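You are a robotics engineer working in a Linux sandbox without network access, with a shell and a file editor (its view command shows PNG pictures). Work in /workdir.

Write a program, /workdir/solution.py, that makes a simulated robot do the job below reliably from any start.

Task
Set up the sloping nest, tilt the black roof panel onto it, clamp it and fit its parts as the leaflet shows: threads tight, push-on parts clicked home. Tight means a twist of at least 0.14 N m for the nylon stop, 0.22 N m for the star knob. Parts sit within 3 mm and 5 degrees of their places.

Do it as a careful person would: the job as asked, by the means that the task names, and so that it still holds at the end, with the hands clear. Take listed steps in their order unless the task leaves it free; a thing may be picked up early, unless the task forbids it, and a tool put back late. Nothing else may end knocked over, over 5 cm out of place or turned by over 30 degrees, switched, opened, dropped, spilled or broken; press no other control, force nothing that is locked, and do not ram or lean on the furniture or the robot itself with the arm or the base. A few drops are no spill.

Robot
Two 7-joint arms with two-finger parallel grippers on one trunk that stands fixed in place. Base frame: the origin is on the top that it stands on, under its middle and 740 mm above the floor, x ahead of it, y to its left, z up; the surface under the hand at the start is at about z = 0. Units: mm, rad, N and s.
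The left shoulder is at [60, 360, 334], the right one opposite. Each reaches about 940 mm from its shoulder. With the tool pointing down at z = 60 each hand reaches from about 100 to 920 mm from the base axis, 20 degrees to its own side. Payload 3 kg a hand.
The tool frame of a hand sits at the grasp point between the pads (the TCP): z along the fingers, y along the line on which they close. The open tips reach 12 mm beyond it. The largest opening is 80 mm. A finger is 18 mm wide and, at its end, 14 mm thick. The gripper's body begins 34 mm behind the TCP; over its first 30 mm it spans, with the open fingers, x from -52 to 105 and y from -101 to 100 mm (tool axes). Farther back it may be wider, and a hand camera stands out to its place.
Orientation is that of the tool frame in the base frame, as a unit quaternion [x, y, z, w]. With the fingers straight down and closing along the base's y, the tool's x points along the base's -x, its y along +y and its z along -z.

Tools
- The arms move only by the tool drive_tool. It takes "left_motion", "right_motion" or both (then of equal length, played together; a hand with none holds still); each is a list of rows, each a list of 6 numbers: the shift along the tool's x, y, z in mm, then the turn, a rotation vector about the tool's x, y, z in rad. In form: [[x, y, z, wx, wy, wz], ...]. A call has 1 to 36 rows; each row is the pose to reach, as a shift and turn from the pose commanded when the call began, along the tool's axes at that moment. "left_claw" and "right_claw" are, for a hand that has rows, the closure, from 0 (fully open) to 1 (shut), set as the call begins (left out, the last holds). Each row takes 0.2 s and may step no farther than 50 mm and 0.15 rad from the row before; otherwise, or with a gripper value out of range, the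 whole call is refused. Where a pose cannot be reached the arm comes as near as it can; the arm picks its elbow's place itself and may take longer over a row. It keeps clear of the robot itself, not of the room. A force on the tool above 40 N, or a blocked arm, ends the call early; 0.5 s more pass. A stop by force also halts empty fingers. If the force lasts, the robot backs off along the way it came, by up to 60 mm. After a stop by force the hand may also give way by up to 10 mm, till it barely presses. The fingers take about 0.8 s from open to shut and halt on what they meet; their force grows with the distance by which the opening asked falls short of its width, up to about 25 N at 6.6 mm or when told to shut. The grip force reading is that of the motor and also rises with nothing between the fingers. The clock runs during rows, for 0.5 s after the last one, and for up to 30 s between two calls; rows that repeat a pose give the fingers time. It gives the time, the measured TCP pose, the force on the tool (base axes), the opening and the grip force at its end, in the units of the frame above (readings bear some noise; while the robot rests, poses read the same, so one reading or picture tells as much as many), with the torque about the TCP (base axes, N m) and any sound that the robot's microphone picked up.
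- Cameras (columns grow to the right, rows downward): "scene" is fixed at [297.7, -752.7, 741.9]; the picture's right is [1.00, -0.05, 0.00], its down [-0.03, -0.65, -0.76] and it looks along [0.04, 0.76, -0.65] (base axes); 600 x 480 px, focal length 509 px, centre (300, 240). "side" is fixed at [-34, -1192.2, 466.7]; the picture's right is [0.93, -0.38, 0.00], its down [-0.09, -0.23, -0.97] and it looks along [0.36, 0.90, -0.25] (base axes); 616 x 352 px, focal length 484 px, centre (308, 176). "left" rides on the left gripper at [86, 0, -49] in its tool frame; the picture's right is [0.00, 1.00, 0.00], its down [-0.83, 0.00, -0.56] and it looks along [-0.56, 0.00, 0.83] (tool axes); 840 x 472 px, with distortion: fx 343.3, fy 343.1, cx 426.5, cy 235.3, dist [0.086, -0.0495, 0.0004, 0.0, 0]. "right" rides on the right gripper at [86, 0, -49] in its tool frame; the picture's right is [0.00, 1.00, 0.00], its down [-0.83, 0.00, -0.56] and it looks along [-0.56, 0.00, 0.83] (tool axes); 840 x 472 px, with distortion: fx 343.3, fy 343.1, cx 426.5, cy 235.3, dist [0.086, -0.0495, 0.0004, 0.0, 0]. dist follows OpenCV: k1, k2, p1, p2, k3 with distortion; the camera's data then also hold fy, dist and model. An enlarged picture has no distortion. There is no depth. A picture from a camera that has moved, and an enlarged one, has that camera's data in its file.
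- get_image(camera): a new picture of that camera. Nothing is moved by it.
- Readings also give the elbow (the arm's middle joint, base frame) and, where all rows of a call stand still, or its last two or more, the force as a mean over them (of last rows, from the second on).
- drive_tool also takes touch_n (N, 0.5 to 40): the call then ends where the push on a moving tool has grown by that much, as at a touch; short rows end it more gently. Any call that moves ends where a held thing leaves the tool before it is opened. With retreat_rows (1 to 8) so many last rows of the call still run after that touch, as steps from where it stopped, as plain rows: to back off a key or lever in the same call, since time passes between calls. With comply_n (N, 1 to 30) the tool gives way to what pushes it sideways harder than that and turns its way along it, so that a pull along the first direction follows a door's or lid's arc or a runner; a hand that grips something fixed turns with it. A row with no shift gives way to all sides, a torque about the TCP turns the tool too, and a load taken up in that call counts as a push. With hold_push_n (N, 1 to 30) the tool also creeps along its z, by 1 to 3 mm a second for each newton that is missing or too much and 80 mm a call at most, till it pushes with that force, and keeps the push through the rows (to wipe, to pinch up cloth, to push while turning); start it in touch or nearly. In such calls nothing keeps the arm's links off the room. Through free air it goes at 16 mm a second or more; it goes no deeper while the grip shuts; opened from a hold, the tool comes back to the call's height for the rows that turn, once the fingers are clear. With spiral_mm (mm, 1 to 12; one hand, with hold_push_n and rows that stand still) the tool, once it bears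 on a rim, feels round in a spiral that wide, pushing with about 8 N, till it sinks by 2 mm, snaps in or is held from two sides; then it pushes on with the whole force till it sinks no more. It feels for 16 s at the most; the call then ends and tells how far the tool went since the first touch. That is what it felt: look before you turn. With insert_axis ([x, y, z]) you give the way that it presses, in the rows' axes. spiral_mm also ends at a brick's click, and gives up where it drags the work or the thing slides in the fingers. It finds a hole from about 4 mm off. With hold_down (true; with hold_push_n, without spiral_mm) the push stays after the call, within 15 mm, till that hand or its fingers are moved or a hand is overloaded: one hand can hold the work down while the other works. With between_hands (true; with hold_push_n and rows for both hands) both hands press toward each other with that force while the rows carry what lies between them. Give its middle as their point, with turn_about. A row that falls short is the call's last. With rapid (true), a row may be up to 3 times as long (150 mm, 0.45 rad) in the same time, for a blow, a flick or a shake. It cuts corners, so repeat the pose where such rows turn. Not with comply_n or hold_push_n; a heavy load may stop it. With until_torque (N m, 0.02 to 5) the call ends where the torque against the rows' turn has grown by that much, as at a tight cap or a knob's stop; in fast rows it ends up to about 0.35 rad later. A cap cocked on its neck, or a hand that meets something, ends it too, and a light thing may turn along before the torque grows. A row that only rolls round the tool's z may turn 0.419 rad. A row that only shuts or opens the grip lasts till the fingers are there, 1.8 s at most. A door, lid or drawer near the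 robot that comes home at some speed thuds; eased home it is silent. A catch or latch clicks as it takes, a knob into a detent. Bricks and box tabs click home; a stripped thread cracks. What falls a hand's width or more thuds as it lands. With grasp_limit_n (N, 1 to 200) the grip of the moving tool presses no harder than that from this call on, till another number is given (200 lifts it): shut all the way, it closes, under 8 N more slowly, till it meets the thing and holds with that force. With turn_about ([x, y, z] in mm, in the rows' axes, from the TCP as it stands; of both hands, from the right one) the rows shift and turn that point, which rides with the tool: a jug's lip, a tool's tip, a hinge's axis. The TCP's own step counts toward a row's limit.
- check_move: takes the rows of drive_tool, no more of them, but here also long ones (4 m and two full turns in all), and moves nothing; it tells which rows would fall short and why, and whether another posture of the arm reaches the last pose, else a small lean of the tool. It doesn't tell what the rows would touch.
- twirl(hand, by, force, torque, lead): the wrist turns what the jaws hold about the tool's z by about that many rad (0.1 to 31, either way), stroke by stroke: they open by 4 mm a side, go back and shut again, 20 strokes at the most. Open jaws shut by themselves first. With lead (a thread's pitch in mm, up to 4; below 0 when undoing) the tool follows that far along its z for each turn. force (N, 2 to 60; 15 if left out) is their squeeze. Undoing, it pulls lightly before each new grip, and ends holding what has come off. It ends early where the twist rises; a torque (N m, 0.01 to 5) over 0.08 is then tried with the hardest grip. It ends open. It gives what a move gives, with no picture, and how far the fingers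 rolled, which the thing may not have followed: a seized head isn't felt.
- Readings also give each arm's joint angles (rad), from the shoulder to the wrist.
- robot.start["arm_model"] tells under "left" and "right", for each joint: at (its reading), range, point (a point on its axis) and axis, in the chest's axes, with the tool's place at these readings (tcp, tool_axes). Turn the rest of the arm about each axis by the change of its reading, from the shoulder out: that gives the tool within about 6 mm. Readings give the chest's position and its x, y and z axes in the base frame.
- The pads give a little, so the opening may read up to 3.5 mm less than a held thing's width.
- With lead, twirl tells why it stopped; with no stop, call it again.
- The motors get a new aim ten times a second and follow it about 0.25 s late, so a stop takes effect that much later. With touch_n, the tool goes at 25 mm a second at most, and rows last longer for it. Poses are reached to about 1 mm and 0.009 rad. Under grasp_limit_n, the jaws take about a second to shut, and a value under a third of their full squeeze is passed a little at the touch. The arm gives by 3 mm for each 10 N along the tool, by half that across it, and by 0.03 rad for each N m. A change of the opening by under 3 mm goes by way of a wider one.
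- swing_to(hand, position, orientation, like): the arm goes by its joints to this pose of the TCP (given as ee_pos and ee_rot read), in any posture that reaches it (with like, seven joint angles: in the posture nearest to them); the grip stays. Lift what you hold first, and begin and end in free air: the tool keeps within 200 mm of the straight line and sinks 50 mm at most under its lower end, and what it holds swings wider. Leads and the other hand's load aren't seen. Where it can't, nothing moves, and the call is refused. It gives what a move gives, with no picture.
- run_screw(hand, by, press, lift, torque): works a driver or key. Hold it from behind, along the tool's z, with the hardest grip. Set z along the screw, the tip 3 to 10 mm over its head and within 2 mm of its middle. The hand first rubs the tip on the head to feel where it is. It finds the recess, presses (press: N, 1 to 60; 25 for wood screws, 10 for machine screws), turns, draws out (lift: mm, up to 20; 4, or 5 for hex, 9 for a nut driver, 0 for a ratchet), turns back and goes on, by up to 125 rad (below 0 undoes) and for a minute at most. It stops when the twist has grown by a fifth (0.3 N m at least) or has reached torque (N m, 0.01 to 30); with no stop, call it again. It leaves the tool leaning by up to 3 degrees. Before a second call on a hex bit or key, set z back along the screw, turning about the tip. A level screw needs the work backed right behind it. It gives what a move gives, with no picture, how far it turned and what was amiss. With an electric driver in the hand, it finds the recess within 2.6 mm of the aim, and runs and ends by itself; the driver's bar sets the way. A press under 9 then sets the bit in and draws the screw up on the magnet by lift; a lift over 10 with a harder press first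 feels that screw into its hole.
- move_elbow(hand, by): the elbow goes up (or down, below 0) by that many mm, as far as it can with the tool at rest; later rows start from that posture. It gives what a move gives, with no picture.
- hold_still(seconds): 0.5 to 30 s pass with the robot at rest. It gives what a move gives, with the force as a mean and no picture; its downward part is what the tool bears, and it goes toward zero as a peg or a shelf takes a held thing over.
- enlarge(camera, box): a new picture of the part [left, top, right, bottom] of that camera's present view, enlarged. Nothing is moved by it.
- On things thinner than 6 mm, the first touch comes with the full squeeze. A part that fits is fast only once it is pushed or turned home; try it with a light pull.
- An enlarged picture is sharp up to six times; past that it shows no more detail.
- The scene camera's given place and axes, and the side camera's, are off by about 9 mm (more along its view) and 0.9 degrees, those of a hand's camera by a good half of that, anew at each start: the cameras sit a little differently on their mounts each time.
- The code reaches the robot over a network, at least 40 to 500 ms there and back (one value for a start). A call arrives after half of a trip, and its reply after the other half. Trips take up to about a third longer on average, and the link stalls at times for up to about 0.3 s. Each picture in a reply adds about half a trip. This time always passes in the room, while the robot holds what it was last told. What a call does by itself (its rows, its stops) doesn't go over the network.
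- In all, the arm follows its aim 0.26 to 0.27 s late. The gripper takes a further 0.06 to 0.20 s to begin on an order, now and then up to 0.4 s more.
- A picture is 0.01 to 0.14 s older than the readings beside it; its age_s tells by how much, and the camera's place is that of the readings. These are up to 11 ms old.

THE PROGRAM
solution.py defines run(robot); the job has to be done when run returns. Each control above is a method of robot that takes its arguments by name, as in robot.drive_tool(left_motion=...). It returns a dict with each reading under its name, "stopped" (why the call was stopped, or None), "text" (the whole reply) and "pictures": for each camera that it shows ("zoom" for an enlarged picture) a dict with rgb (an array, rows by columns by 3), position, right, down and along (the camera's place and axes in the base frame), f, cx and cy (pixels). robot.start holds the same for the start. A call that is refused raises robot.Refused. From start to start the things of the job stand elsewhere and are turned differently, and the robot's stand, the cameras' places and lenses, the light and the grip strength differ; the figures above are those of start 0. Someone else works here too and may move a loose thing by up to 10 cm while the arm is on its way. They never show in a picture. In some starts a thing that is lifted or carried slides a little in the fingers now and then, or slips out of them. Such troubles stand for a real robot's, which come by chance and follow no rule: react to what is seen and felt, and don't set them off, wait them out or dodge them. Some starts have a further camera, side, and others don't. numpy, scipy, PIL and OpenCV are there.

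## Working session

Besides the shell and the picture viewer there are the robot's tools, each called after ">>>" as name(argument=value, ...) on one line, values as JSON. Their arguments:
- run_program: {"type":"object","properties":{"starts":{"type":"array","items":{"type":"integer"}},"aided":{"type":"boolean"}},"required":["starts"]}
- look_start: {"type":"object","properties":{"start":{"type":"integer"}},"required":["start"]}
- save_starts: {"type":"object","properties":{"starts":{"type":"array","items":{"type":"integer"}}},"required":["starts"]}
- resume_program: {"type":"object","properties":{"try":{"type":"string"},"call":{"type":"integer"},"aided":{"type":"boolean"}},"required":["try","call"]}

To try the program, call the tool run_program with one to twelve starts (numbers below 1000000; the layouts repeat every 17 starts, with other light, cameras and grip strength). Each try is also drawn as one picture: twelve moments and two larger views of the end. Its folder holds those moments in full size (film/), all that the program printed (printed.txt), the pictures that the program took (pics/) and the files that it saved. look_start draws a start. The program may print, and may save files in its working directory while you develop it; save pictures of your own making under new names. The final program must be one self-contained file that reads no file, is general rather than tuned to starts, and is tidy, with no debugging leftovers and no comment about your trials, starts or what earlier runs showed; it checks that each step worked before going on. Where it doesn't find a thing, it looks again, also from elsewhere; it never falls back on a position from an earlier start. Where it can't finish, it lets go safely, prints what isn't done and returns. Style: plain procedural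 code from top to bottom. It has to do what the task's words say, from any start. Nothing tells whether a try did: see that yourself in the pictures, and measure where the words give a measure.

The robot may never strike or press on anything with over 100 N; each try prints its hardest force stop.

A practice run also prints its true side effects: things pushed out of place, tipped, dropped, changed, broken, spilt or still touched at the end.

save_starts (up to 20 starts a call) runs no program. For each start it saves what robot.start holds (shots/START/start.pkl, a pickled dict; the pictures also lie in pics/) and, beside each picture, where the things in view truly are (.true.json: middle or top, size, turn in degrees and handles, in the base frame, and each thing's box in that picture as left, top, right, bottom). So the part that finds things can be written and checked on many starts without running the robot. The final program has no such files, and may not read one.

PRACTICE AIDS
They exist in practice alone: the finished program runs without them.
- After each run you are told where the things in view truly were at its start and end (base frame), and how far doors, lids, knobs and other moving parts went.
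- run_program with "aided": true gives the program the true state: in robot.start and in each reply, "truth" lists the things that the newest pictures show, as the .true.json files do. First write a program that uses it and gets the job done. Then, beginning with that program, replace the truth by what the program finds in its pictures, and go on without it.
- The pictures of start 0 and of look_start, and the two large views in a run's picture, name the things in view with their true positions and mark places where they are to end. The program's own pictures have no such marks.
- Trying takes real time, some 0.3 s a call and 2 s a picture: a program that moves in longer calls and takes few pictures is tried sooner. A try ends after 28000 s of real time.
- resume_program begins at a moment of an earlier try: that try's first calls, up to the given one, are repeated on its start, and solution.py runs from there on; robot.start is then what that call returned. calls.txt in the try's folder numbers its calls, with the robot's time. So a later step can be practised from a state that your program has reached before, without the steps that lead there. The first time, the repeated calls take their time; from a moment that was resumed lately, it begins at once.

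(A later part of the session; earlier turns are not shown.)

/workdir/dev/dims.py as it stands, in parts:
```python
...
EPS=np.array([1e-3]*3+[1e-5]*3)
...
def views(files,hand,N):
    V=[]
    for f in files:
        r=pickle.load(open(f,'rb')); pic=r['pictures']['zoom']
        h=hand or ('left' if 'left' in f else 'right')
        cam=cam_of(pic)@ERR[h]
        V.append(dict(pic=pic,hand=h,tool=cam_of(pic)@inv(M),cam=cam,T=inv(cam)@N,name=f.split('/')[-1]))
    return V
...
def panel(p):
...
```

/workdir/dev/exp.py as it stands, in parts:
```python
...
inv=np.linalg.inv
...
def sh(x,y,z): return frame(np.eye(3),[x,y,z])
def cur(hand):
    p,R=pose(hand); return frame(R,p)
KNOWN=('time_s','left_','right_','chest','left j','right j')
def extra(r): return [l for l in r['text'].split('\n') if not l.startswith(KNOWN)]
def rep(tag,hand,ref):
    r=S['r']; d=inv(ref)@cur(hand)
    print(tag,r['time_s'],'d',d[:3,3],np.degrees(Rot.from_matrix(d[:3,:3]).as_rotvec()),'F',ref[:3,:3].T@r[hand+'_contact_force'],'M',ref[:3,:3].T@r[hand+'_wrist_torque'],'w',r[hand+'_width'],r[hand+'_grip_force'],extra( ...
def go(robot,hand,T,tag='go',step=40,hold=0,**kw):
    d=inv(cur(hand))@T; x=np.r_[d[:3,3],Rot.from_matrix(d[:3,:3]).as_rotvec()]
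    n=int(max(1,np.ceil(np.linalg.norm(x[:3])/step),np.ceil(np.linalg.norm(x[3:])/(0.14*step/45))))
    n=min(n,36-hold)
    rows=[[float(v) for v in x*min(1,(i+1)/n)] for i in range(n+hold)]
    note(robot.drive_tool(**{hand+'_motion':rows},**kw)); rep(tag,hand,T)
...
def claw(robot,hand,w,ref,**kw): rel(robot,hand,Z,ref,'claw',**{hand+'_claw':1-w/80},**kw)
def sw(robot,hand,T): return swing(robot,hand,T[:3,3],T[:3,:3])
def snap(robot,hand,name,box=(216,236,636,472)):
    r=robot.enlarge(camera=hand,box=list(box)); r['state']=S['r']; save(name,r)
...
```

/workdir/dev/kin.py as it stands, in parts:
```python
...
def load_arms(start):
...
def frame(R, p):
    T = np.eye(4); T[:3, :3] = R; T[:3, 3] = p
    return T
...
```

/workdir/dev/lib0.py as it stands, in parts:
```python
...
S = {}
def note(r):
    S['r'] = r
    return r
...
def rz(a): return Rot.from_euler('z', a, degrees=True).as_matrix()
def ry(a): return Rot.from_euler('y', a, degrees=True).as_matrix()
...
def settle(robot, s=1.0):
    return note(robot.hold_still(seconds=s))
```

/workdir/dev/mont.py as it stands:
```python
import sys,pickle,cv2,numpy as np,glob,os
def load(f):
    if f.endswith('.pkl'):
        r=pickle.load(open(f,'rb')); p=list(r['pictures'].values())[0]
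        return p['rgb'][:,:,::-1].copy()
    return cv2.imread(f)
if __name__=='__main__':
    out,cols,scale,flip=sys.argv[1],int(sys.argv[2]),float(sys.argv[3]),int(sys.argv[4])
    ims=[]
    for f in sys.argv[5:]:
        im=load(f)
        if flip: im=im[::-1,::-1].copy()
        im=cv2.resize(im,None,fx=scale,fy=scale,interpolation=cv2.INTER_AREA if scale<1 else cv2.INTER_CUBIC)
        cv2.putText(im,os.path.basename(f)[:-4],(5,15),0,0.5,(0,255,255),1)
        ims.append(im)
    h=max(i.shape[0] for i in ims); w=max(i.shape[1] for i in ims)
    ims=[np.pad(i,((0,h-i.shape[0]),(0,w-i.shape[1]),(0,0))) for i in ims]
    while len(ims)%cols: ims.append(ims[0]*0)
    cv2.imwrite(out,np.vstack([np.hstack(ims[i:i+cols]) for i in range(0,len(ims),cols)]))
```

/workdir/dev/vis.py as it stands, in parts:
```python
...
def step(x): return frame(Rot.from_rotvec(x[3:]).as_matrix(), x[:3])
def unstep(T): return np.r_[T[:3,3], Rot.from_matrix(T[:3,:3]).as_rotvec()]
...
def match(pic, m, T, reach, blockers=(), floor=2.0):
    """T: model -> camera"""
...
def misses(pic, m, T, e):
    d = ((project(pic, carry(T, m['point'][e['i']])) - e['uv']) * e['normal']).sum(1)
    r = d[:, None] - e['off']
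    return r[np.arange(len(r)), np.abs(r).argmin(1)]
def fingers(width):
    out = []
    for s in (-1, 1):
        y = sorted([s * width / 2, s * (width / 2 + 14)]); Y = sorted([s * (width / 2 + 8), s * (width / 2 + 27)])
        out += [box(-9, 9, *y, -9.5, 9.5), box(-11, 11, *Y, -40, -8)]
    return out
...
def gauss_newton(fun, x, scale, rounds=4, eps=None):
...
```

```bash
cd /workdir; R=runs/005_start0; sed -e 's/; the commanded pose is now the measured one/;CM/' -e 's/  */ /g' $R/printed.txt | grep -v ^swing | head -102 | cut -c1-330; python3 dev/mont.py v/a.png 3 0.6 1 $R/pad0_[acdeg].pkl $R/stop0_[cef].pkl $R/pad3_b.pkl $R/pan_{a,20,z}.pkl
```

```text
--- pad 0
go 5.8 d [-2.4 2.5 -1.8] [0.11 0.11 0.11] F [-0.5 0.2 -0.4] M [-0.01 0. -0.01] w 43.7 0.1 []
go 7.2 d [ 0. 0.2 -0.5] [ 0.23 -0.34 0. ] F [-1. -0.7 -4.6] M [ 0.41 0.02 -0.03] w 43.7 0.0 []
fix 8.0 d [ 0.4 -0.3 -0.4] [0.34 0. 0. ] F [-0.1 -0.3 -5.4] M [ 0.45 -0.01 -0.07] w 43.7 0.0 []
claw 9.7 d [ 0.4 -0.1 -0.5] [ 0.23 -0.23 -0.11] F [-1.3 -0.7 -7.8] M [ 0.44 0.02 -0.02] w 27.2 24.9 []
lift 11.4 d [ 0.3 -3.7 2.8] [-0.8 0.46 0. ] F [-0.6 -0.6 -0.1] M [ 0.01 -0.02 0. ] w 27.2 25.6 []
go 14.5 d [ 1.26 -0.7 0.67] [-0.08 0.2 0.14] F [-0.37 0. -0.25] M [ 0. -0.02 -0.04] w 27.2 25.2 []
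fix 15.3 d [-0.56 -0.1 0.1 ] [-0.08 0.2 0.14] F [-0.17 -0.5 0.91] M [ 0. 0. -0.01] w 27.2 25.1 []
fix 16.1 d [-0.53 -0.1 -0.03] [-0.08 0.2 0.14] F [ 0.57 -0.3 0.59] M [0.01 0. 0.02] w 27.2 24.8 []
fix 16.9 d [ 0.34 0.3 -0.53] [ 0.41 -0.27 -0.23] F [ 0.36 -0.5 0.02] M [ 0. -0.04 0. ] w 27.2 25.0 []
touch 18.6 d [ 0.03 0.2 -12.08] [ 0.22 -0.27 -0.06] F [0.39 0. 0.47] M [ 0. -0.05 0. ] w 27.2 25.2 ["stopped in row 5 (right hand): the force on the tool changed by as much as was asked; the commanded pose now lies on the row's line, as far along as the tool got"]
 18.6 d [ 0.03 0.2 -9.08] [ 0.22 -0.27 -0.06] F [0.39 0. 0.47] M [ 0. -0.05 0. ] w 27.2 25.2 ["stopped in row 5 (right hand): the force on the tool changed by as much as was asked; the commanded pose now lies on the row's line, as far along as the tool got"]
push 20.8 d [ 0.31 0. -1.39] [ 0.25 -0.16 0.05] F [ 1.63 -5.3 -9.37] M [ 0.02 0.04 -0.02] w 27.2 25.1 ['heard: snap']
push 23.0 d [ 0.2 0.1 -0.98] [ 0.14 -0.38 0.08] F [ 4.16 -11.5 -23.99] M [ 0.15 0.03 -0. ] w 27.2 25.1 []
claw 25.1 d [ 0.2 0. -0.98] [ 0. -0.38 0. ] F [-0.78 -0.4 0.45] M [ 0. -0.01 0. ] w 44.2 0.1 []
go 26.5 d [-0.76 1.2 11.17] [0.03 0.09 0.11] F [-0.71 0.5 0.18] M [ 0.03 -0.01 0.02] w 44.2 0.0 []
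--- pad 1
go 29.9 d [ 0.3 -0.7 -1.9] [0.46 0. 0.11] F [-0.2 0.3 -0.6] M [-0.02 -0.02 0.02] w 44.2 0.0 []
go 31.2 d [0.8 0.7 1.3] [ 0. 0. -0.34] F [-0.6 0.4 0.1] M [-0.05 0. -0.02] w 44.2 0.2 []
fix 32.0 d [-0.3 -0.5 0.1] [0. 0. 0.11] F [-0.5 0. 0.6] M [-0.01 -0.02 0. ] w 44.2 0.1 []
claw 33.7 d [-0.2 -0.5 0.3] [0. 0. 0.11] F [ 0.1 -0.7 -0.3] M [-0.01 -0.01 -0.02] w 27.4 25.3 []
lift 35.7 d [-0.8 -0.2 0.5] [0.11 0. 0.11] F [-0.9 -0.2 0.5] M [ 0. 0. -0.04] w 27.5 25.0 []
go 38.9 d [-0.88 -0.2 2.02] [-0.17 -0.27 -0.19] F [ 0.27 -0.8 0.07] M [-0. -0.01 -0.01] w 27.5 24.5 []
fix 39.7 d [ 0.68 -0.1 -0.27] [0.06 0.2 0.22] F [-0.48 0.6 0.16] M [0.01 0.03 0.03] w 27.5 25.3 []
touch 41.5 d [ 0.68 0.4 -11.07] [0.06 0.2 0.22] F [ 0.21 -1.1 -1.04] M [-0.01 0.04 -0.03] w 27.5 24.9 ["stopped in row 6 (right hand): the force on the tool changed by as much as was asked; the commanded pose now lies on the row's line, as far along as the tool got"]
 41.5 d [ 0.68 0.4 -8.07] [0.06 0.2 0.22] F [ 0.21 -1.1 -1.04] M [-0.01 0.04 -0.03] w 27.5 24.9 ["stopped in row 6 (right hand): the force on the tool changed by as much as was asked; the commanded pose now lies on the row's line, as far along as the tool got"]
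push 43.7 d [ 1.35 -0.1 -0.72] [0. 0.09 0. ] F [ 3.35 -2.4 -9.79] M [ 0.06 0.02 -0.02] w 27.5 24.4 ['heard: snap']
push 45.9 d [ 1.35 -0.1 -0.72] [-0.14 -0.02 -0.08] F [ 5.13 -5.2 -22.71] M [ 0.04 0.08 -0. ] w 27.5 25.1 []
claw 47.5 d [ 1.4 -0.2 -0.63] [-0.11 -0.02 0.03] F [ 0.77 -0.1 0.13] M [-0. -0.02 -0.02] w 44.3 0.0 []
go 48.9 d [0.33 1.5 7.31] [-0.11 -0.02 0.03] F [ 0.12 0.9 -0.19] M [ 0.02 0. -0.02] w 44.3 0.0 []
--- pad 2
refused right [161. 163. 217.] [ 1.24 0.11 0.14 2.25 -0.02 0.78 0.35] it found no way there; nothing moved
go 51.8 d [ 0.15 -4.94 0.7 ] [-0.07 0.35 -0.1 ] F [-0.22 0.01 0.7 ] M [0. 0. 0.] w 44.3 0.1 []
go 53.2 d [-0.01 2.78 -0.1 ] [ 0.17 -0.3 0.1 ] F [ 0.72 0.05 -0.9 ] M [ 0. -0.01 0. ] w 44.3 0.0 []
fix 54.0 d [ 0.09 0.76 -0.1 ] [-0.17 0.3 0.16] F [-0.03 -0.45 0.6 ] M [-0.01 -0.01 0. ] w 44.3 0.1 []
claw 55.3 d [-0.01 0.58 0.1 ] [-0.17 0.3 0.16] F [ 0.2 -0.46 1. ] M [ 0.03 -0.02 -0.01] w 27.3 25.3 []
lift 57.2 d [ 0.66 -0.26 0.9 ] [ 0.04 0.16 -0. ] F [0.3 0.52 0. ] M [0.01 0.01 0.02] w 27.3 24.9 []
refused right [324. 160. 180.] [-0.59 -1.31 1.7 2.15 1.14 0.86 0.57] it found no way there; nothing moved
go 60.1 d [-0.15 0.8 0.79] [-0.41 -0.27 0.23] F [ 0.97 -0.5 0.48] M [-0. 0. 0.01] w 27.3 25.3 []
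fix 60.9 d [ 0.18 0. -0.44] [ 0.11 -0.27 -0.03] F [ 0.24 -0.1 0.21] M [ 0.02 -0.01 -0. ] w 27.3 24.9 []
touch 62.5 d [ 1.25 -0.3 -11.98] [ 0.05 0.2 -0.25] F [1.09 0.5 0.29] M [-0.02 0.03 0. ] w 27.3 25.3 ["stopped in row 5 (right hand): the force on the tool changed by as much as was asked; the commanded pose now lies on the row's line, as far along as the tool got"]
 62.5 d [ 1.25 -0.3 -8.98] [ 0.05 0.2 -0.25] F [1.09 0.5 0.29] M [-0.02 0.03 0. ] w 27.3 25.3 ["stopped in row 5 (right hand): the force on the tool changed by as much as was asked; the commanded pose now lies on the row's line, as far along as the tool got"]
spiral 65.1 d [ 2.29 0. -0.57] [-0.03 0.34 -0.11] F [ 1.9 -0.6 0.29] M [0.04 0. 0.03] w 27.3 24.8 ['the right tool went since the first touch: [3.3, -0.2, -6.4]', 'heard: snap', 'stopped in row 8 (right hand): it sank and bears again, or is held from two sides;CM']
claw 66.3 d [ 2.12 0. -0.47] [-0.03 0.34 -0.11] F [-0.08 0.5 -0.53] M [-0.03 -0.02 0.03] w 44.1 0.1 []
go 67.6 d [ 1.67 -0.6 2.15] [ 0.08 0.34 -0.14] F [0.54 0.5 0.73] M [ 0. -0.01 0.01] w 44.1 0.1 []
--- pad 3
go 71.3 d [-1.2 -1. -1.3] [0.11 0. 0. ] F [-0.2 0. 1. ] M [-0.02 -0.01 0.02] w 44.1 0.0 []
go 72.7 d [-1.2 1.4 0.2] [ 0. -0.11 0.11] F [-3.7 1.1 -3.9] M [ 0.07 0.04 -0.03] w 44.1 0.1 []
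fix 73.5 d [-0.8 0.4 0. ] [ 0.11 0.23 -0.23] F [-6.9 2.4 -2. ] M [ 0.14 0.24 -0.18] w 44.1 0.0 []
claw 75.5 d [-0.8 0.6 -0.1] [-0.34 0.11 -0.34] F [-7.6 1. -3.3] M [ 0.12 0.24 -0.15] w 27.2 24.8 []
lift 77.3 d [ 4.4 -1.3 2.1] [ 0.11 -0.11 0.11] F [-0.2 -0.3 0.8] M [-0.04 -0.01 0.01] w 27.2 24.6 []
go 81.8 d [-1.82 -0.5 -1.02] [ 0. -0.27 0. ] F [ 0.93 0.4 -0.19] M [-0.03 0.04 0.02] w 27.2 25.2 []
fix 82.6 d [0.24 0.5 0.33] [ 0. -0.27 0. ] F [-0.14 -0.4 -0.04] M [0.03 0. 0.01] w 27.2 25.1 []
touch 84.0 d [ 0.26 0.4 -13.83] [ 0.11 -0.27 -0.03] F [ 0.47 -2. -2.58] M [0.01 0.01 0. ] w 27.2 24.8 ["stopped in row 3 (right hand): the force on the tool changed by as much as was asked; the commanded pose now lies on the row's line, as far along as the tool got"]
 84.0 d [ 0.26 0.4 -10.83] [ 0.11 -0.27 -0.03] F [ 0.47 -2. -2.58] M [0.01 0.01 0. ] w 27.2 24.8 ["stopped in row 3 (right hand): the force on the tool changed by as much as was asked; the commanded pose now lies on the row's line, as far along as the tool got"]
spiral 89.0 d [ 3.07 -0.2 -0.56] [ 0.36 -0.13 0.02] F [ 0.01 0.5 -0.58] M [ 0. -0.01 0.01] w 27.2 25.2 ['the right tool went since the first touch: [2.8, -0.6, -10.2]', 'stopped in row 8 (right hand): it sank and bears again, or is held from two sides;CM']
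claw 90.2 d [ 3.12 -0.2 -0.47] [ 0.36 -0.13 0.02] F [0.25 0.9 0.43] M [ 0.01 -0.04 0.03] w 43.9 0.1 []
go 91.7 d [-0.29 1.2 0.62] [-0.14 -0.02 -0.08] F [ 1.04 -1.1 -0.6 ] M [ 0.03 -0.05 0.02] w 43.9 0.0 []
--- stop 0
go 95.8 d [-1.3 -1.7 1.5] [0.23 0.23 0.34] F [-0.6 0.7 0.2] M [-0.01 0.02 0. ] w 40.0 0.0 []
go 97.1 d [-1.1 0.6 -1.3] [-0.11 0.11 -0.23] F [-0.6 -0.2 0.2] M [-0.01 0.02 0.01] w 40.0 0.2 []
fix 97.9 d [ 0.4 -0.3 -0.3] [-0.23 -0.46 -0.11] F [-0.1 0.1 -0.3] M [-0.04 -0.01 -0.02] w 40.0 0.0 []
claw 99.2 d [ 0.4 -0.4 -0.2] [-0.23 -0.34 0.34] F [-0.8 0.2 -0.2] M [-0.02 -0.02 -0.01] w 23.5 24.9 []
lift 101.0 d [ 0.8 2.6 -0.7] [ 0.34 0. -0.11] F [0.1 0.3 0.4] M [-0.01 -0.02 0.01] w 23.5 24.9 []
refused right [261. 120. 170.] [-0.43 -0.9 1.79 2.39 0.71 0.55 0.88] it found no way there; nothing moved
go 103.4 d [ 2.11 -1.2 1.52] [-0.3 0.09 0.2 ] F [0.03 0.4 0.45] M [-0.01 0. 0. ] w 23.5 25.0 []
fix 104.2 d [-0.68 -0.3 -0.32] [ 0.11 0.09 -0.03] F [0.72 0.2 0.05] M [0.04 0. 0. ] w 23.5 24.9 []
touch 105.9 d [ -0.17 0.9 -12.23] [ 0.11 0.09 -0.03] F [-0.25 -0.3 -0.43] M [ 0.04 -0.03 0. ] w 23.5 25.0 ["stopped in row 5 (right hand): the force on the tool changed by as much as was asked; the commanded pose now lies on the row's line, as far along as the tool got"]
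 105.9 d [-0.17 0.9 -9.23] [ 0.11 0.09 -0.03] F [-0.25 -0.3 -0.43] M [ 0.04 -0.03 0. ] w 23.5 25.0 ["stopped in row 5 (right hand): the force on the tool changed by as much as was asked; the commanded pose now lies on the row's line, as far along as the tool got"]
twirl 166.6 d [-0.1 -0.1 -5.92] [ -0.13 0.01 -19.63] F [0.77 0.8 0.94] M [ 0.01 -0.03 -0. ] w 36.5 0.0 ['fingers rolled: 15.359', 'strokes: 6']
twirl 200.7 d [-0.08 -0.1 -5.47] [ -0.01 -0.06 142.29] F [-0.27 -0.8 -0.07] M [0. 0. 0.] w 37.4 0.1 ['fingers rolled: 3.63', 'strokes: 4', 'stopped: the twist at the wrist rose to the torque asked for']
go 205.7 d [-1.47 0.5 12.12] [-0.04 -0.14 22.58] F [0.06 0.5 0.31] M [-0.01 0.02 0. ] w 37.4 0.1 ['right hand out of reach, approached as far as the arm can: row 18 (row 18: joint 7 at its end (1 is at the shoulder); short by 4.0 mm and 0.157 rad)']
--- stop 1
go 213.8 d [-0.5 0. -0.9] [-0.11 -0.23 0.34] F [ 0.4 -0.8 -0.5] M [ 0. -0.02 -0.01] w 40.2 0.2 []
go 215.2 d [0.2 0.8 0.6] [ 0. -0.23 -0.34] F [ 0.1 0.1 -0.2] M [0. 0.01 0.02] w 40.2 0.0 []
fix 216.0 d [ 0.2 -0.9 -0.5] [0. 0.34 0.34] F [-0.1 0.6 0.1] M [ 0.03 -0.02 0.02] w 40.2 0.0 []
claw 217.1 d [ 0.2 -0.9 -0.5] [0. 0.34 0.34] F [ 0. -0.8 -0.6] M [0.03 0. 0.03] w 23.4 25.1 []
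lift 219.1 d [-0.4 -1.7 -1.2] [-0.11 -0.11 -0.23] F [-0.9 0.7 -0.3] M [ 0. -0.03 -0.01] w 23.4 25.4 []
go 222.6 d [-1.04 0.4 -0.35] [-0.05 0.09 0.25] F [-0.01 -0.1 0.58] M [ 0. 0.02 -0.06] w 23.4 24.9 []
fix 223.4 d [0.26 0.5 0.52] [-0.05 0.09 0.25] F [ 0.95 -0.1 0.84] M [ 0.01 0.01 -0. ] w 23.4 24.8 []
touch 224.9 d [ 0.3 -0.4 -12.62] [-0.05 0.09 0.25] F [0.09 0.4 0.76] M [ 0.01 0.04 -0. ] w 23.4 24.9 ["stopped in row 4 (right hand): the force on the tool changed by as much as was asked; the commanded pose now lies on the row's line, as far along as the tool got"]
 224.9 d [ 0.3 -0.4 -9.62] [-0.05 0.09 0.25] F [0.09 0.4 0.76] M [ 0.01 0.04 -0. ] w 23.4 24.9 ["stopped in row 4 (right hand): the force on the tool changed by as much as was asked; the commanded pose now lies on the row's line, as far along as the tool got"]
spiral 230.2 d [ 0.59 -0.2 -5.51] [-0.03 -0.02 -0.11] F [ 0.2 0.7 -0.46] M [-0.01 -0.01 0.02] w 23.4 25.0 ['the right tool went since the first touch: [0.1, 0.0, 0.0]', 'stopped in row 8 (right hand): it sank and bears again, or is held from two sides;CM']
twirl 292.4 d [-0.27 -0.1 -2.01] [-0.32 -0.49 70.57] F [-0.16 0.2 0.32] M [ 0.01 -0.01 0. ] w 37.8 0.0 ['fingers rolled: 16.93', 'strokes: 6']
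twirl 316.6 d [-0.34 -0.1 -0.93] [ 0.27 -0.43 -62.28] F [-1.54 0.4 -0.27] M [ 0.01 -0.02 -0. ] w 37.3 0.0 ['fingers rolled: 1.501', 'strokes: 3', 'stopped: the twist at the wrist rose to the torque asked for']
go 319.2 d [-0.15 0.5 -1. ] [ 0.06 -0.13 0.22] F [-0.84 -0.9 0.14] M [-0.02 0.01 0. ] w 37.3 0.1 []
--- panel
go 326.0 d [1.6 0.2 0.4] [ 0.16 0. -0.16] F [ 0. -0.3 -0.1] M [-0.08 0.04 0. ] w 31.9 0.1 []
go 327.9 d [-0.5 -0.7 -4.3] [-0.32 -0. -0.16] F [-0.6 -0.3 -0.1] M [ 0.01 -0.03 -0.01] w 31.9 0.0 ['stops so far: 1, the hardest at 40 N', 'stopped in row 3 (left hand): the force on the tool passed its limit at 40 N (the readings are from after the stop);CM']
fix 328.7 d [-0.2 1.1 -3.7] [ 0.32 0. -0.16] F [ -1.8 -3.6 -10.8] M [ 0.27 0. -0.04] w 32.5 1.1 ['stops so far: 1, the hardest at 40 N']
claw 329.7 d [-0.2 1.3 -4. ] [ 0.16 0. -0.08] F [ -0.9 -4. -11.5] M [ 0.16 -0.24 0.06] w 23.1 24.9 ['stops so far: 1, the hardest at 40 N']
go 331.3 d [0.2 1.1 1.2] [-0.16 -0. -0.16] F [-2.5 1.6 -7.3] M [ 0.45 -0.06 -0.09] w 23.4 25.1 ['stops so far: 1, the hardest at 40 N']
go 333.0 d [ 0.1 -1.8 3.5] [-0.49 -0. 0.32] F [ 0.1 -0.1 4.7] M [-0.46 -0.05 0. ] w 22.9 25.0 ['stops so far: 1, the hardest at 40 N']
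go 335.0 d [ 0. 0.2 -0.5] [ 0.41 -0.08 -0.16] F [-1.2 -0. 5.7] M [-0.44 -0.08 -0.04] w 23.5 25.2 ['stops so far: 1, the hardest at 40 N']
go 337.1 d [0.1 0.2 0.2] [0.24 0.08 0.32] F [ 1.4 -0.9 5.2] M [-0.35 0.07 -0.02] w 24.5 24.6 ['stops so far: 1, the hardest at 40 N']
still 342.8 d [ 0.1 0.2 -39.9] [0.49 0.16 0.32] F [-0. 0.2 4.5] M [-0.41 0.06 0.02] w 24.5 25.4 ['stops so far: 1, the hardest at 40 N']
```

View /workdir/v/a.png

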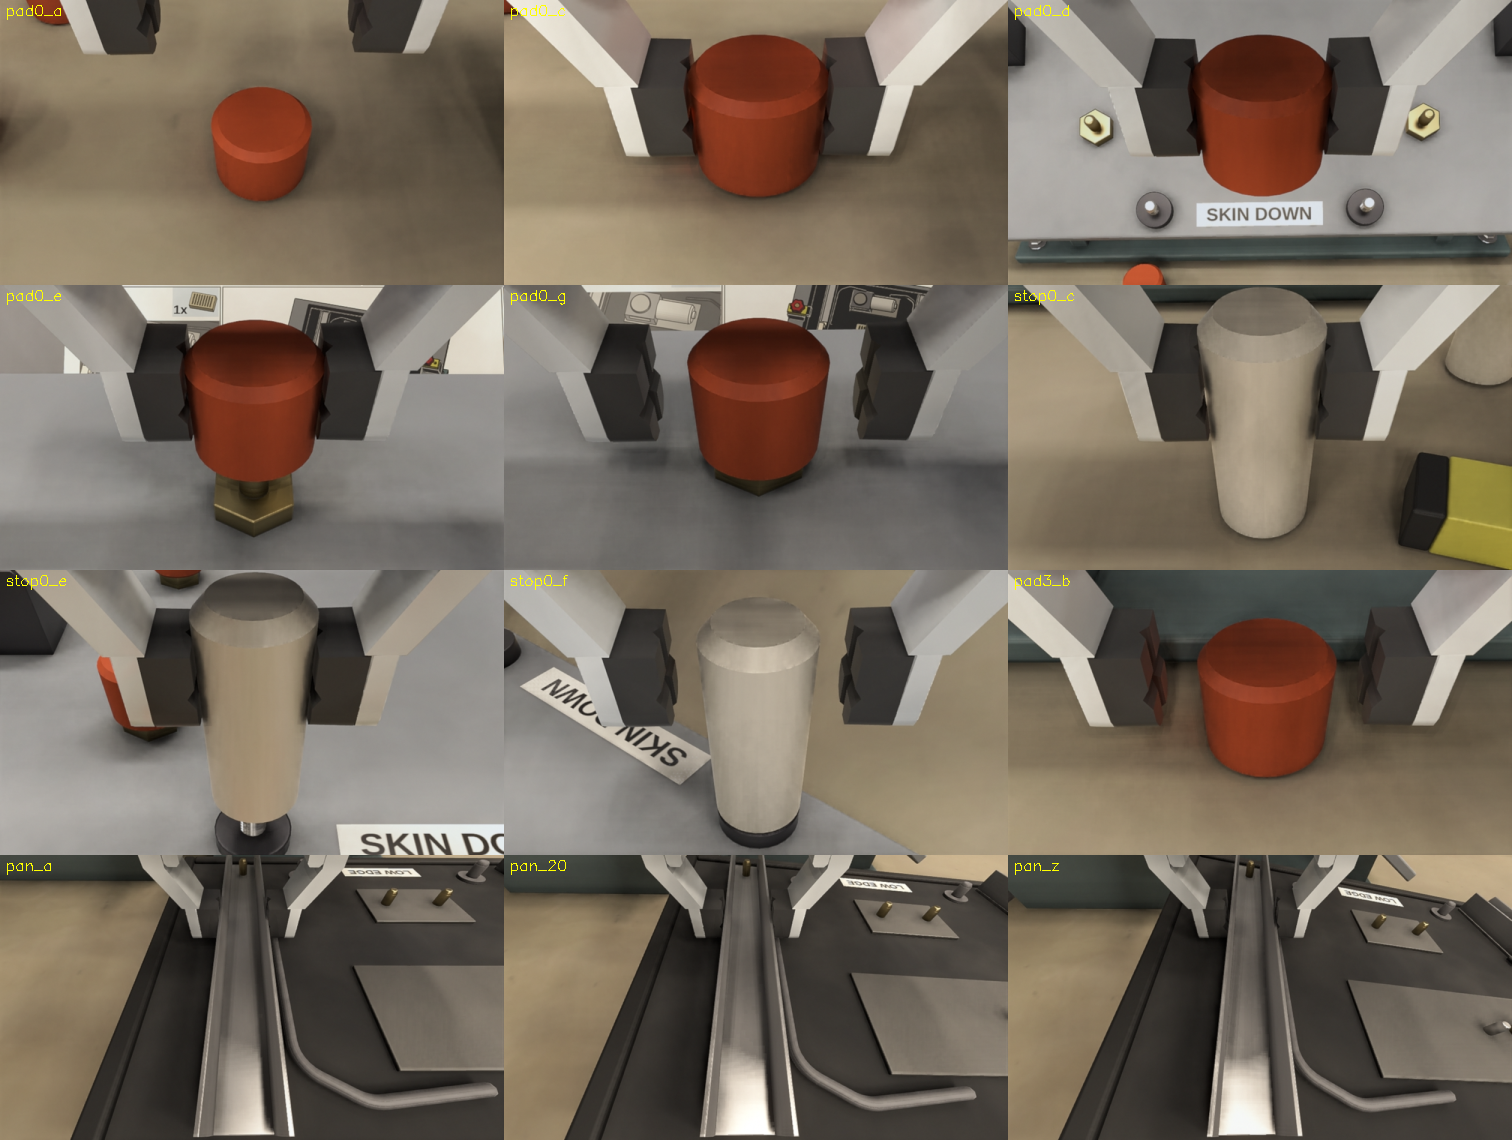

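```bash
cd /workdir; sed -i "s/def extra(r): return \[l for l/def extra(r): return [l[:70] for l/" dev/exp.py; cat dev/lib0.py dev/kin.py dev/exp.py > solution.py; cat >> solution.py <<'EOF'
def run(robot):
    note(robot.start); load_arms(robot.start)
    h='left'; PAN=frame(rz(90),[395,405.2,35])
    a=12; c,s=np.cos(np.radians(a)),np.sin(np.radians(a))
    A=np.array([0,-98.2,21]); B=np.array([0,-160,1.0]); z=np.array([0,s,-c]); y=np.array([0,-c,-s])
    w=(B-A)@y; print('w',w)
    G=PAN@frame(np.c_[np.cross(y,z),y,z],A+y*w/2+z*(-0.7))
    sw(robot,h,G@sh(0,0,-80)); go(robot,h,G@sh(0,0,-18),left_claw=0.0); go(robot,h,G@sh(0,0,-4),step=5,touch_n=8);  go(robot,h,G,step=2,touch_n=8); settle(robot,2); rep('zero',h,G); claw(robot,h,0,G); snap(robot,h,'pan_a',(0,0,840,472))
    go(robot,h,sh(0,0,25)@G,step=3,hold=3); snap(robot,h,f'pan_b',(0,0,840,472))
    settle(robot,10); rep('still',h,G); snap(robot,h,f'pan_c',(0,0,840,472))
    T=PAN@frame(ry(-30),[0,0,70])@inv(PAN)@G
    go(robot,h,T,step=8,hold=3); snap(robot,h,f'pan_d',(0,0,840,472))
    settle(robot,10); rep('still',h,T); snap(robot,h,f'pan_e',(0,0,840,472))
    go(robot,h,sh(0,0,20)@G,step=8,hold=3); snap(robot,h,f'pan_f',(0,0,840,472))
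    for k,f in enumerate((21,18,15,12,9)):
        claw(robot,h,0,G,grasp_limit_n=f); settle(robot,3); rep('still',h,G); snap(robot,h,f'pan_g{k}',(0,0,840,472))
EOF
cat > dev/panfit.py <<'EOF'
from dims import *
m=panel(dict(px=105,py=160,t=4,l0=-89.3,l1=-74.7,lv=30.3,e0=-52,e1=-14,ev=30,eh=6,f0=22,f1=72,fa=-56,fb=58,mx=47,my=36,mr=5,mh=17,nx=47,ny=16,nr=2.5,nh=13,rw=7.7,rh=6,rl=90,ry=110,ro=10.8,wt=2,wh=21,fh=6,ax=-74,ay=110,ar=3,ah=16,bx=-72,by=66,bR=9,bH=6,br=4,bh=16,cx=-33,cy=17,cr=3,ch=15))
N=frame(Rot.from_euler('z',90,degrees=True).as_matrix(),[395,405,35])
V=views(sorted(glob.glob(sys.argv[1]+'/pan_*.pkl')),'left',N)
T=V[0]['T']; T0=None
for w in V:
    for reach,sc in [(30,15),(20,8),(12,4),(6,2),(4,1),(3,.7)]:
        e=match(w['pic'],m,T,reach,[(fingers(64),inv(w['cam'])@w['tool'],3)])
        T=T@step(gauss_newton(lambda x:(misses(w['pic'],m,T@step(x),e),m['weight'][e['i']]),np.zeros(6),sc,eps=EPS))
    if T0 is None: T0=T
    x=unstep(inv(T0)@T); print(w['name'],np.mean(np.abs(misses(w['pic'],m,T,e))<1).round(2),x[:3],np.degrees(x[3:]))
EOF
```

```text
(no output)
```

>>> run_program(starts=[0], aided=true)

```text
start 0: the program ran to its end; ended at 71 s after 32 calls; force stops 0; side effects: tn panel is still touched; picture: runs/006_start0/film.png
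truly, at the start (base frame, mm): black roof panel middle [395.0, 405.0, 46.0], turned 0.0 degrees; clamp bar middle [194.0, -102.0, 7.0], turned -106.0 degrees; rail slider middle [413.0, -352.0, 18.0], turned -126.0 degrees; clamp bar middle [252.0, -316.0, 7.0], turned -80.0 degrees; rail slider middle [306.0, -306.0, 18.0], turned -101.0 degrees; rest pad middle [161.0, 163.0, 11.0], turned -95.0 degrees; rest pad middle [295.0, 133.0, 11.0], turned -78.0 degrees; rest pad middle [216.0, 150.0, 11.0], turned -64.0 degrees; rest pad middle [211.0, 50.0, 11.0], turned -63.0 degrees; nylon stop middle [205.0, -38.0, 26.0], turned -115.0 degrees; nylon stop middle [272.0, -118.0, 26.0], turned -94.0 degrees; star knob middle [319.0, -200.0, 15.0], turned -109.0 degrees; rail buffer middle [508.0, -207.0, 17.0], turned -67.0 degrees; drain spout middle [444.0, -216.0, 17.0], turned -80.0 degrees; star knob middle [206.0, -175.0, 15.0], turned -117.0 degrees; rail buffer middle [312.0, -256.0, 17.0], turned -61.0 degrees
truly, at the end (base frame, mm): black roof panel middle [394.0, 404.0, 54.0], turned 0.0 degrees; clamp bar middle [194.0, -102.0, 7.0], turned -106.0 degrees; rail slider middle [413.0, -352.0, 18.0], turned -126.0 degrees; clamp bar middle [252.0, -316.0, 7.0], turned -80.0 degrees; rail slider middle [306.0, -306.0, 18.0], turned -101.0 degrees; rest pad middle [161.0, 163.0, 11.0], turned -95.0 degrees; rest pad middle [295.0, 133.0, 11.0], turned -78.0 degrees; rest pad middle [216.0, 150.0, 11.0], turned -64.0 degrees; rest pad middle [211.0, 50.0, 11.0], turned -63.0 degrees; nylon stop middle [205.0, -38.0, 26.0], turned -115.0 degrees; nylon stop middle [272.0, -118.0, 26.0], turned -94.0 degrees; star knob middle [319.0, -200.0, 15.0], turned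 -109.0 degrees; rail buffer middle [508.0, -207.0, 17.0], turned -67.0 degrees; drain spout middle [444.0, -216.0, 17.0], turned -80.0 degrees; star knob middle [206.0, -175.0, 15.0], turned -117.0 degrees; rail buffer middle [312.0, -256.0, 17.0], turned -61.0 degrees
w 64.60775554170438
swing left [542. 405. 128.] err [-0.3  0.2 -0. ] [-0.25 -0.07 -0.06] q [-0.08  0.25 -0.01  2.3  -0.02  0.8  -1.64] dq 0.042 fk [ 0.2 -0.4  0.3] None 3.5
go 4.5 d [ 0.    2.29 -1.33] [ 0.18  0.31 -0.2 ] F [ 0.6  -0.2  -0.47] M [-0.02  0.02 -0.01] w 80.2 0.0 []
go 5.9 d [ 0.   -1.11  0.93] [-0.23 -0.25 -0.06] F [ 0.6   0.52 -0.93] M [ 0.02  0.01 -0.01] w 80.2 0.0 []
go 7.0 d [ 0.4  -0.94  0.58] [0.09 0.09 0.07] F [ 0.6   0.27 -0.16] M [-0.03 -0.01  0.  ] w 80.2 0.2 []
zero 9.5 d [ 0.2  -0.87  0.46] [0.09 0.09 0.07] F [-0.5   0.67  0.27] M [ 0.    0.01 -0.01] w 80.2 0.0 []
claw 11.1 d [ 0.2  -0.92  0.68] [0.01 0.01 0.08] F [-0.3  -0.66  0.24] M [-0.05 -0.19  0.11] w 64.4 25.4 []
go 14.2 d [ 0.4   0.15 -0.06] [0.01 0.17 0.06] F [-0.2   0.91  5.74] M [-0.73  0.01 -0.02] w 64.4 24.9 []
still 24.9 d [  0.4   -5.05 -24.52] [0.01 0.17 0.06] F [-0.7   1.64  5.79] M [-0.74 -0.01  0.  ] w 64.4 25.6 []
go 30.5 d [-0.5   0.59  0.12] [ 0.27 -0.17  0.03] F [-2.47  1.    3.76] M [-0.63 -0.12 -0.38] w 64.4 25.2 []
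still 41.2 d [-0.5   0.59  0.12] [ 0.27 -0.17  0.03] F [-2.6   1.23  4.34] M [-0.6  -0.09 -0.33] w 64.4 25.0 []
go 46.9 d [-0.4  -0.15 -0.51] [0.01 0.17 0.06] F [0.1  1.09 4.16] M [-0.71 -0.02  0.  ] w 64.4 24.3 []
claw 48.0 d [ -0.4   -4.31 -20.07] [0.01 0.17 0.06] F [0.4  1.6  5.59] M [-0.72 -0.04  0.01] w 64.4 25.5 []
still 51.6 d [ -0.4   -4.31 -20.07] [0.01 0.17 0.06] F [-0.3   1.91  5.12] M [-0.73 -0.01 -0.01] w 64.4 25.2 []
claw 53.1 d [ -0.4   -4.48 -21.37] [0.01 0.17 0.06] F [0.6  0.3  1.88] M [ 0.1  -0.01 -0.01] w 64.7 16.3 []
still 56.7 d [ -0.4   -4.64 -21.13] [0.01 0.17 0.06] F [ 0.1  -0.49  2.97] M [ 0.03 -0.03  0.11] w 64.7 16.3 []
claw 57.6 d [ -0.4   -4.64 -21.13] [0.01 0.17 0.06] F [-0.3   0.01  2.45] M [-0.03  0.16 -0.14] w 64.7 16.0 []
still 61.2 d [ -0.4   -4.64 -21.13] [0.01 0.17 0.06] F [-0.   -0.86  3.66] M [ 0.03 -0.2   0.11] w 64.7 16.7 []
claw 62.6 d [ -0.4   -4.88 -21.28] [-0.07  0.09  0.07] F [-0.4  -0.08  1.55] M [ 0.02 -0.13  0.06] w 64.7 12.8 []
still 66.2 d [ -0.4   -4.95 -21.16] [0.01 0.17 0.06] F [ 1.   -0.89  2.54] M [ 0.03 -0.13  0.1 ] w 64.7 12.2 []
claw 67.7 d [ -0.2   -4.93 -20.56] [0.09 0.09 0.07] F [-0.1   0.68  2.72] M [ 0.03 -0.08  0.03] w 64.7 9.9 []
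still 71.3 d [ -0.2   -5.1  -20.42] [0.09 0.09 0.07] F [0.5  0.75 2.09] M [ 0.05 -0.    0.04] w 64.7 10.3 []
```

```bash
cd /workdir/dev; python3 panfit.py $(ls -d ../runs/* | tail -1)
```

```text
pan_a.pkl 0.71 [0. 0. 0.] [ 0.  0. -0.]
pan_b.pkl 0.72 [-0.01 -0.01  0.06] [ 0.03  0.02 -0.  ]
pan_c.pkl 0.71 [-0.  0. -0.] [ 0.01 -0.01 -0.02]
pan_d.pkl 0.69 [ 0.19 -0.23  0.17] [-0.13 -0.   -0.09]
pan_e.pkl 0.7 [ 0.09 -0.22  0.12] [-0.13  0.06 -0.06]
pan_f.pkl 0.72 [-0.13  0.01 -0.09] [-0.01  0.06  0.02]
pan_g0.pkl 0.72 [-0.11  0.01 -0.11] [-0.02  0.05  0.  ]
pan_g1.pkl 0.31 [ 0.14 -0.26 -3.27] [ 0.2   0.15 -0.09]
pan_g2.pkl 0.31 [ 0.74 -0.77 -4.28] [-0.57 -0.15 -0.36]
pan_g3.pkl 0.26 [ 1.35 -0.59 -6.4 ] [-1.56 -0.22 -0.66]
pan_g4.pkl 0.73 [  0.14  -0.91 -13.64] [-4.93  0.16 -0.1 ]
```

```bash
cd /workdir; cat dev/lib0.py dev/kin.py dev/exp.py > solution.py; cat >> solution.py <<'EOF'
import io,contextlib
def run(robot):
    note(robot.start); load_arms(robot.start)
    c0=[t for t in robot.start['truth'] if 'panel' in t['name']][0]['centre']
    h='left'; PAN=frame(rz(90),[c0[0],c0[1]+.2,35])
    out=[]
    with contextlib.redirect_stdout(io.StringIO()):
      for k,(a,xp,f) in enumerate([(12,13,200),(12,26,200),(12,13,18),(12,13,15),(10,13,15),(12,13,12),(10,13,12),(10,13,10)]):
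        c,s=np.cos(np.radians(a)),np.sin(np.radians(a))
        A=np.array([xp,-98.2,21]); B=np.array([xp,-160,1.0]); z=np.array([0,s,-c]); y=np.array([0,-c,-s])
        w=(B-A)@y
        G=PAN@frame(np.c_[np.cross(y,z),y,z],A+y*w/2+z*(-0.5))
        if k==0: sw(robot,h,G@sh(0,0,-220)); go(robot,h,G@sh(0,0,-25)); go(robot,h,G@sh(0,0,-4),step=5,touch_n=8)
        go(robot,h,G,step=2,touch_n=8); go(robot,h,G); claw(robot,h,0,G,grasp_limit_n=f); claw(robot,h,0,G); G1=cur(h)
        go(robot,h,sh(0,0,12)@G1,step=3,hold=6); r=S['r']
        out.append(f"{a},{xp},{f}: g{r['left_grip_force']} w{r['left_width']} M{r['left_wrist_torque'][:2]}")
        go(robot,h,G1,step=3); claw(robot,h,80,G)
    print(' | '.join(out))
EOF
```

```text
(no output)
```

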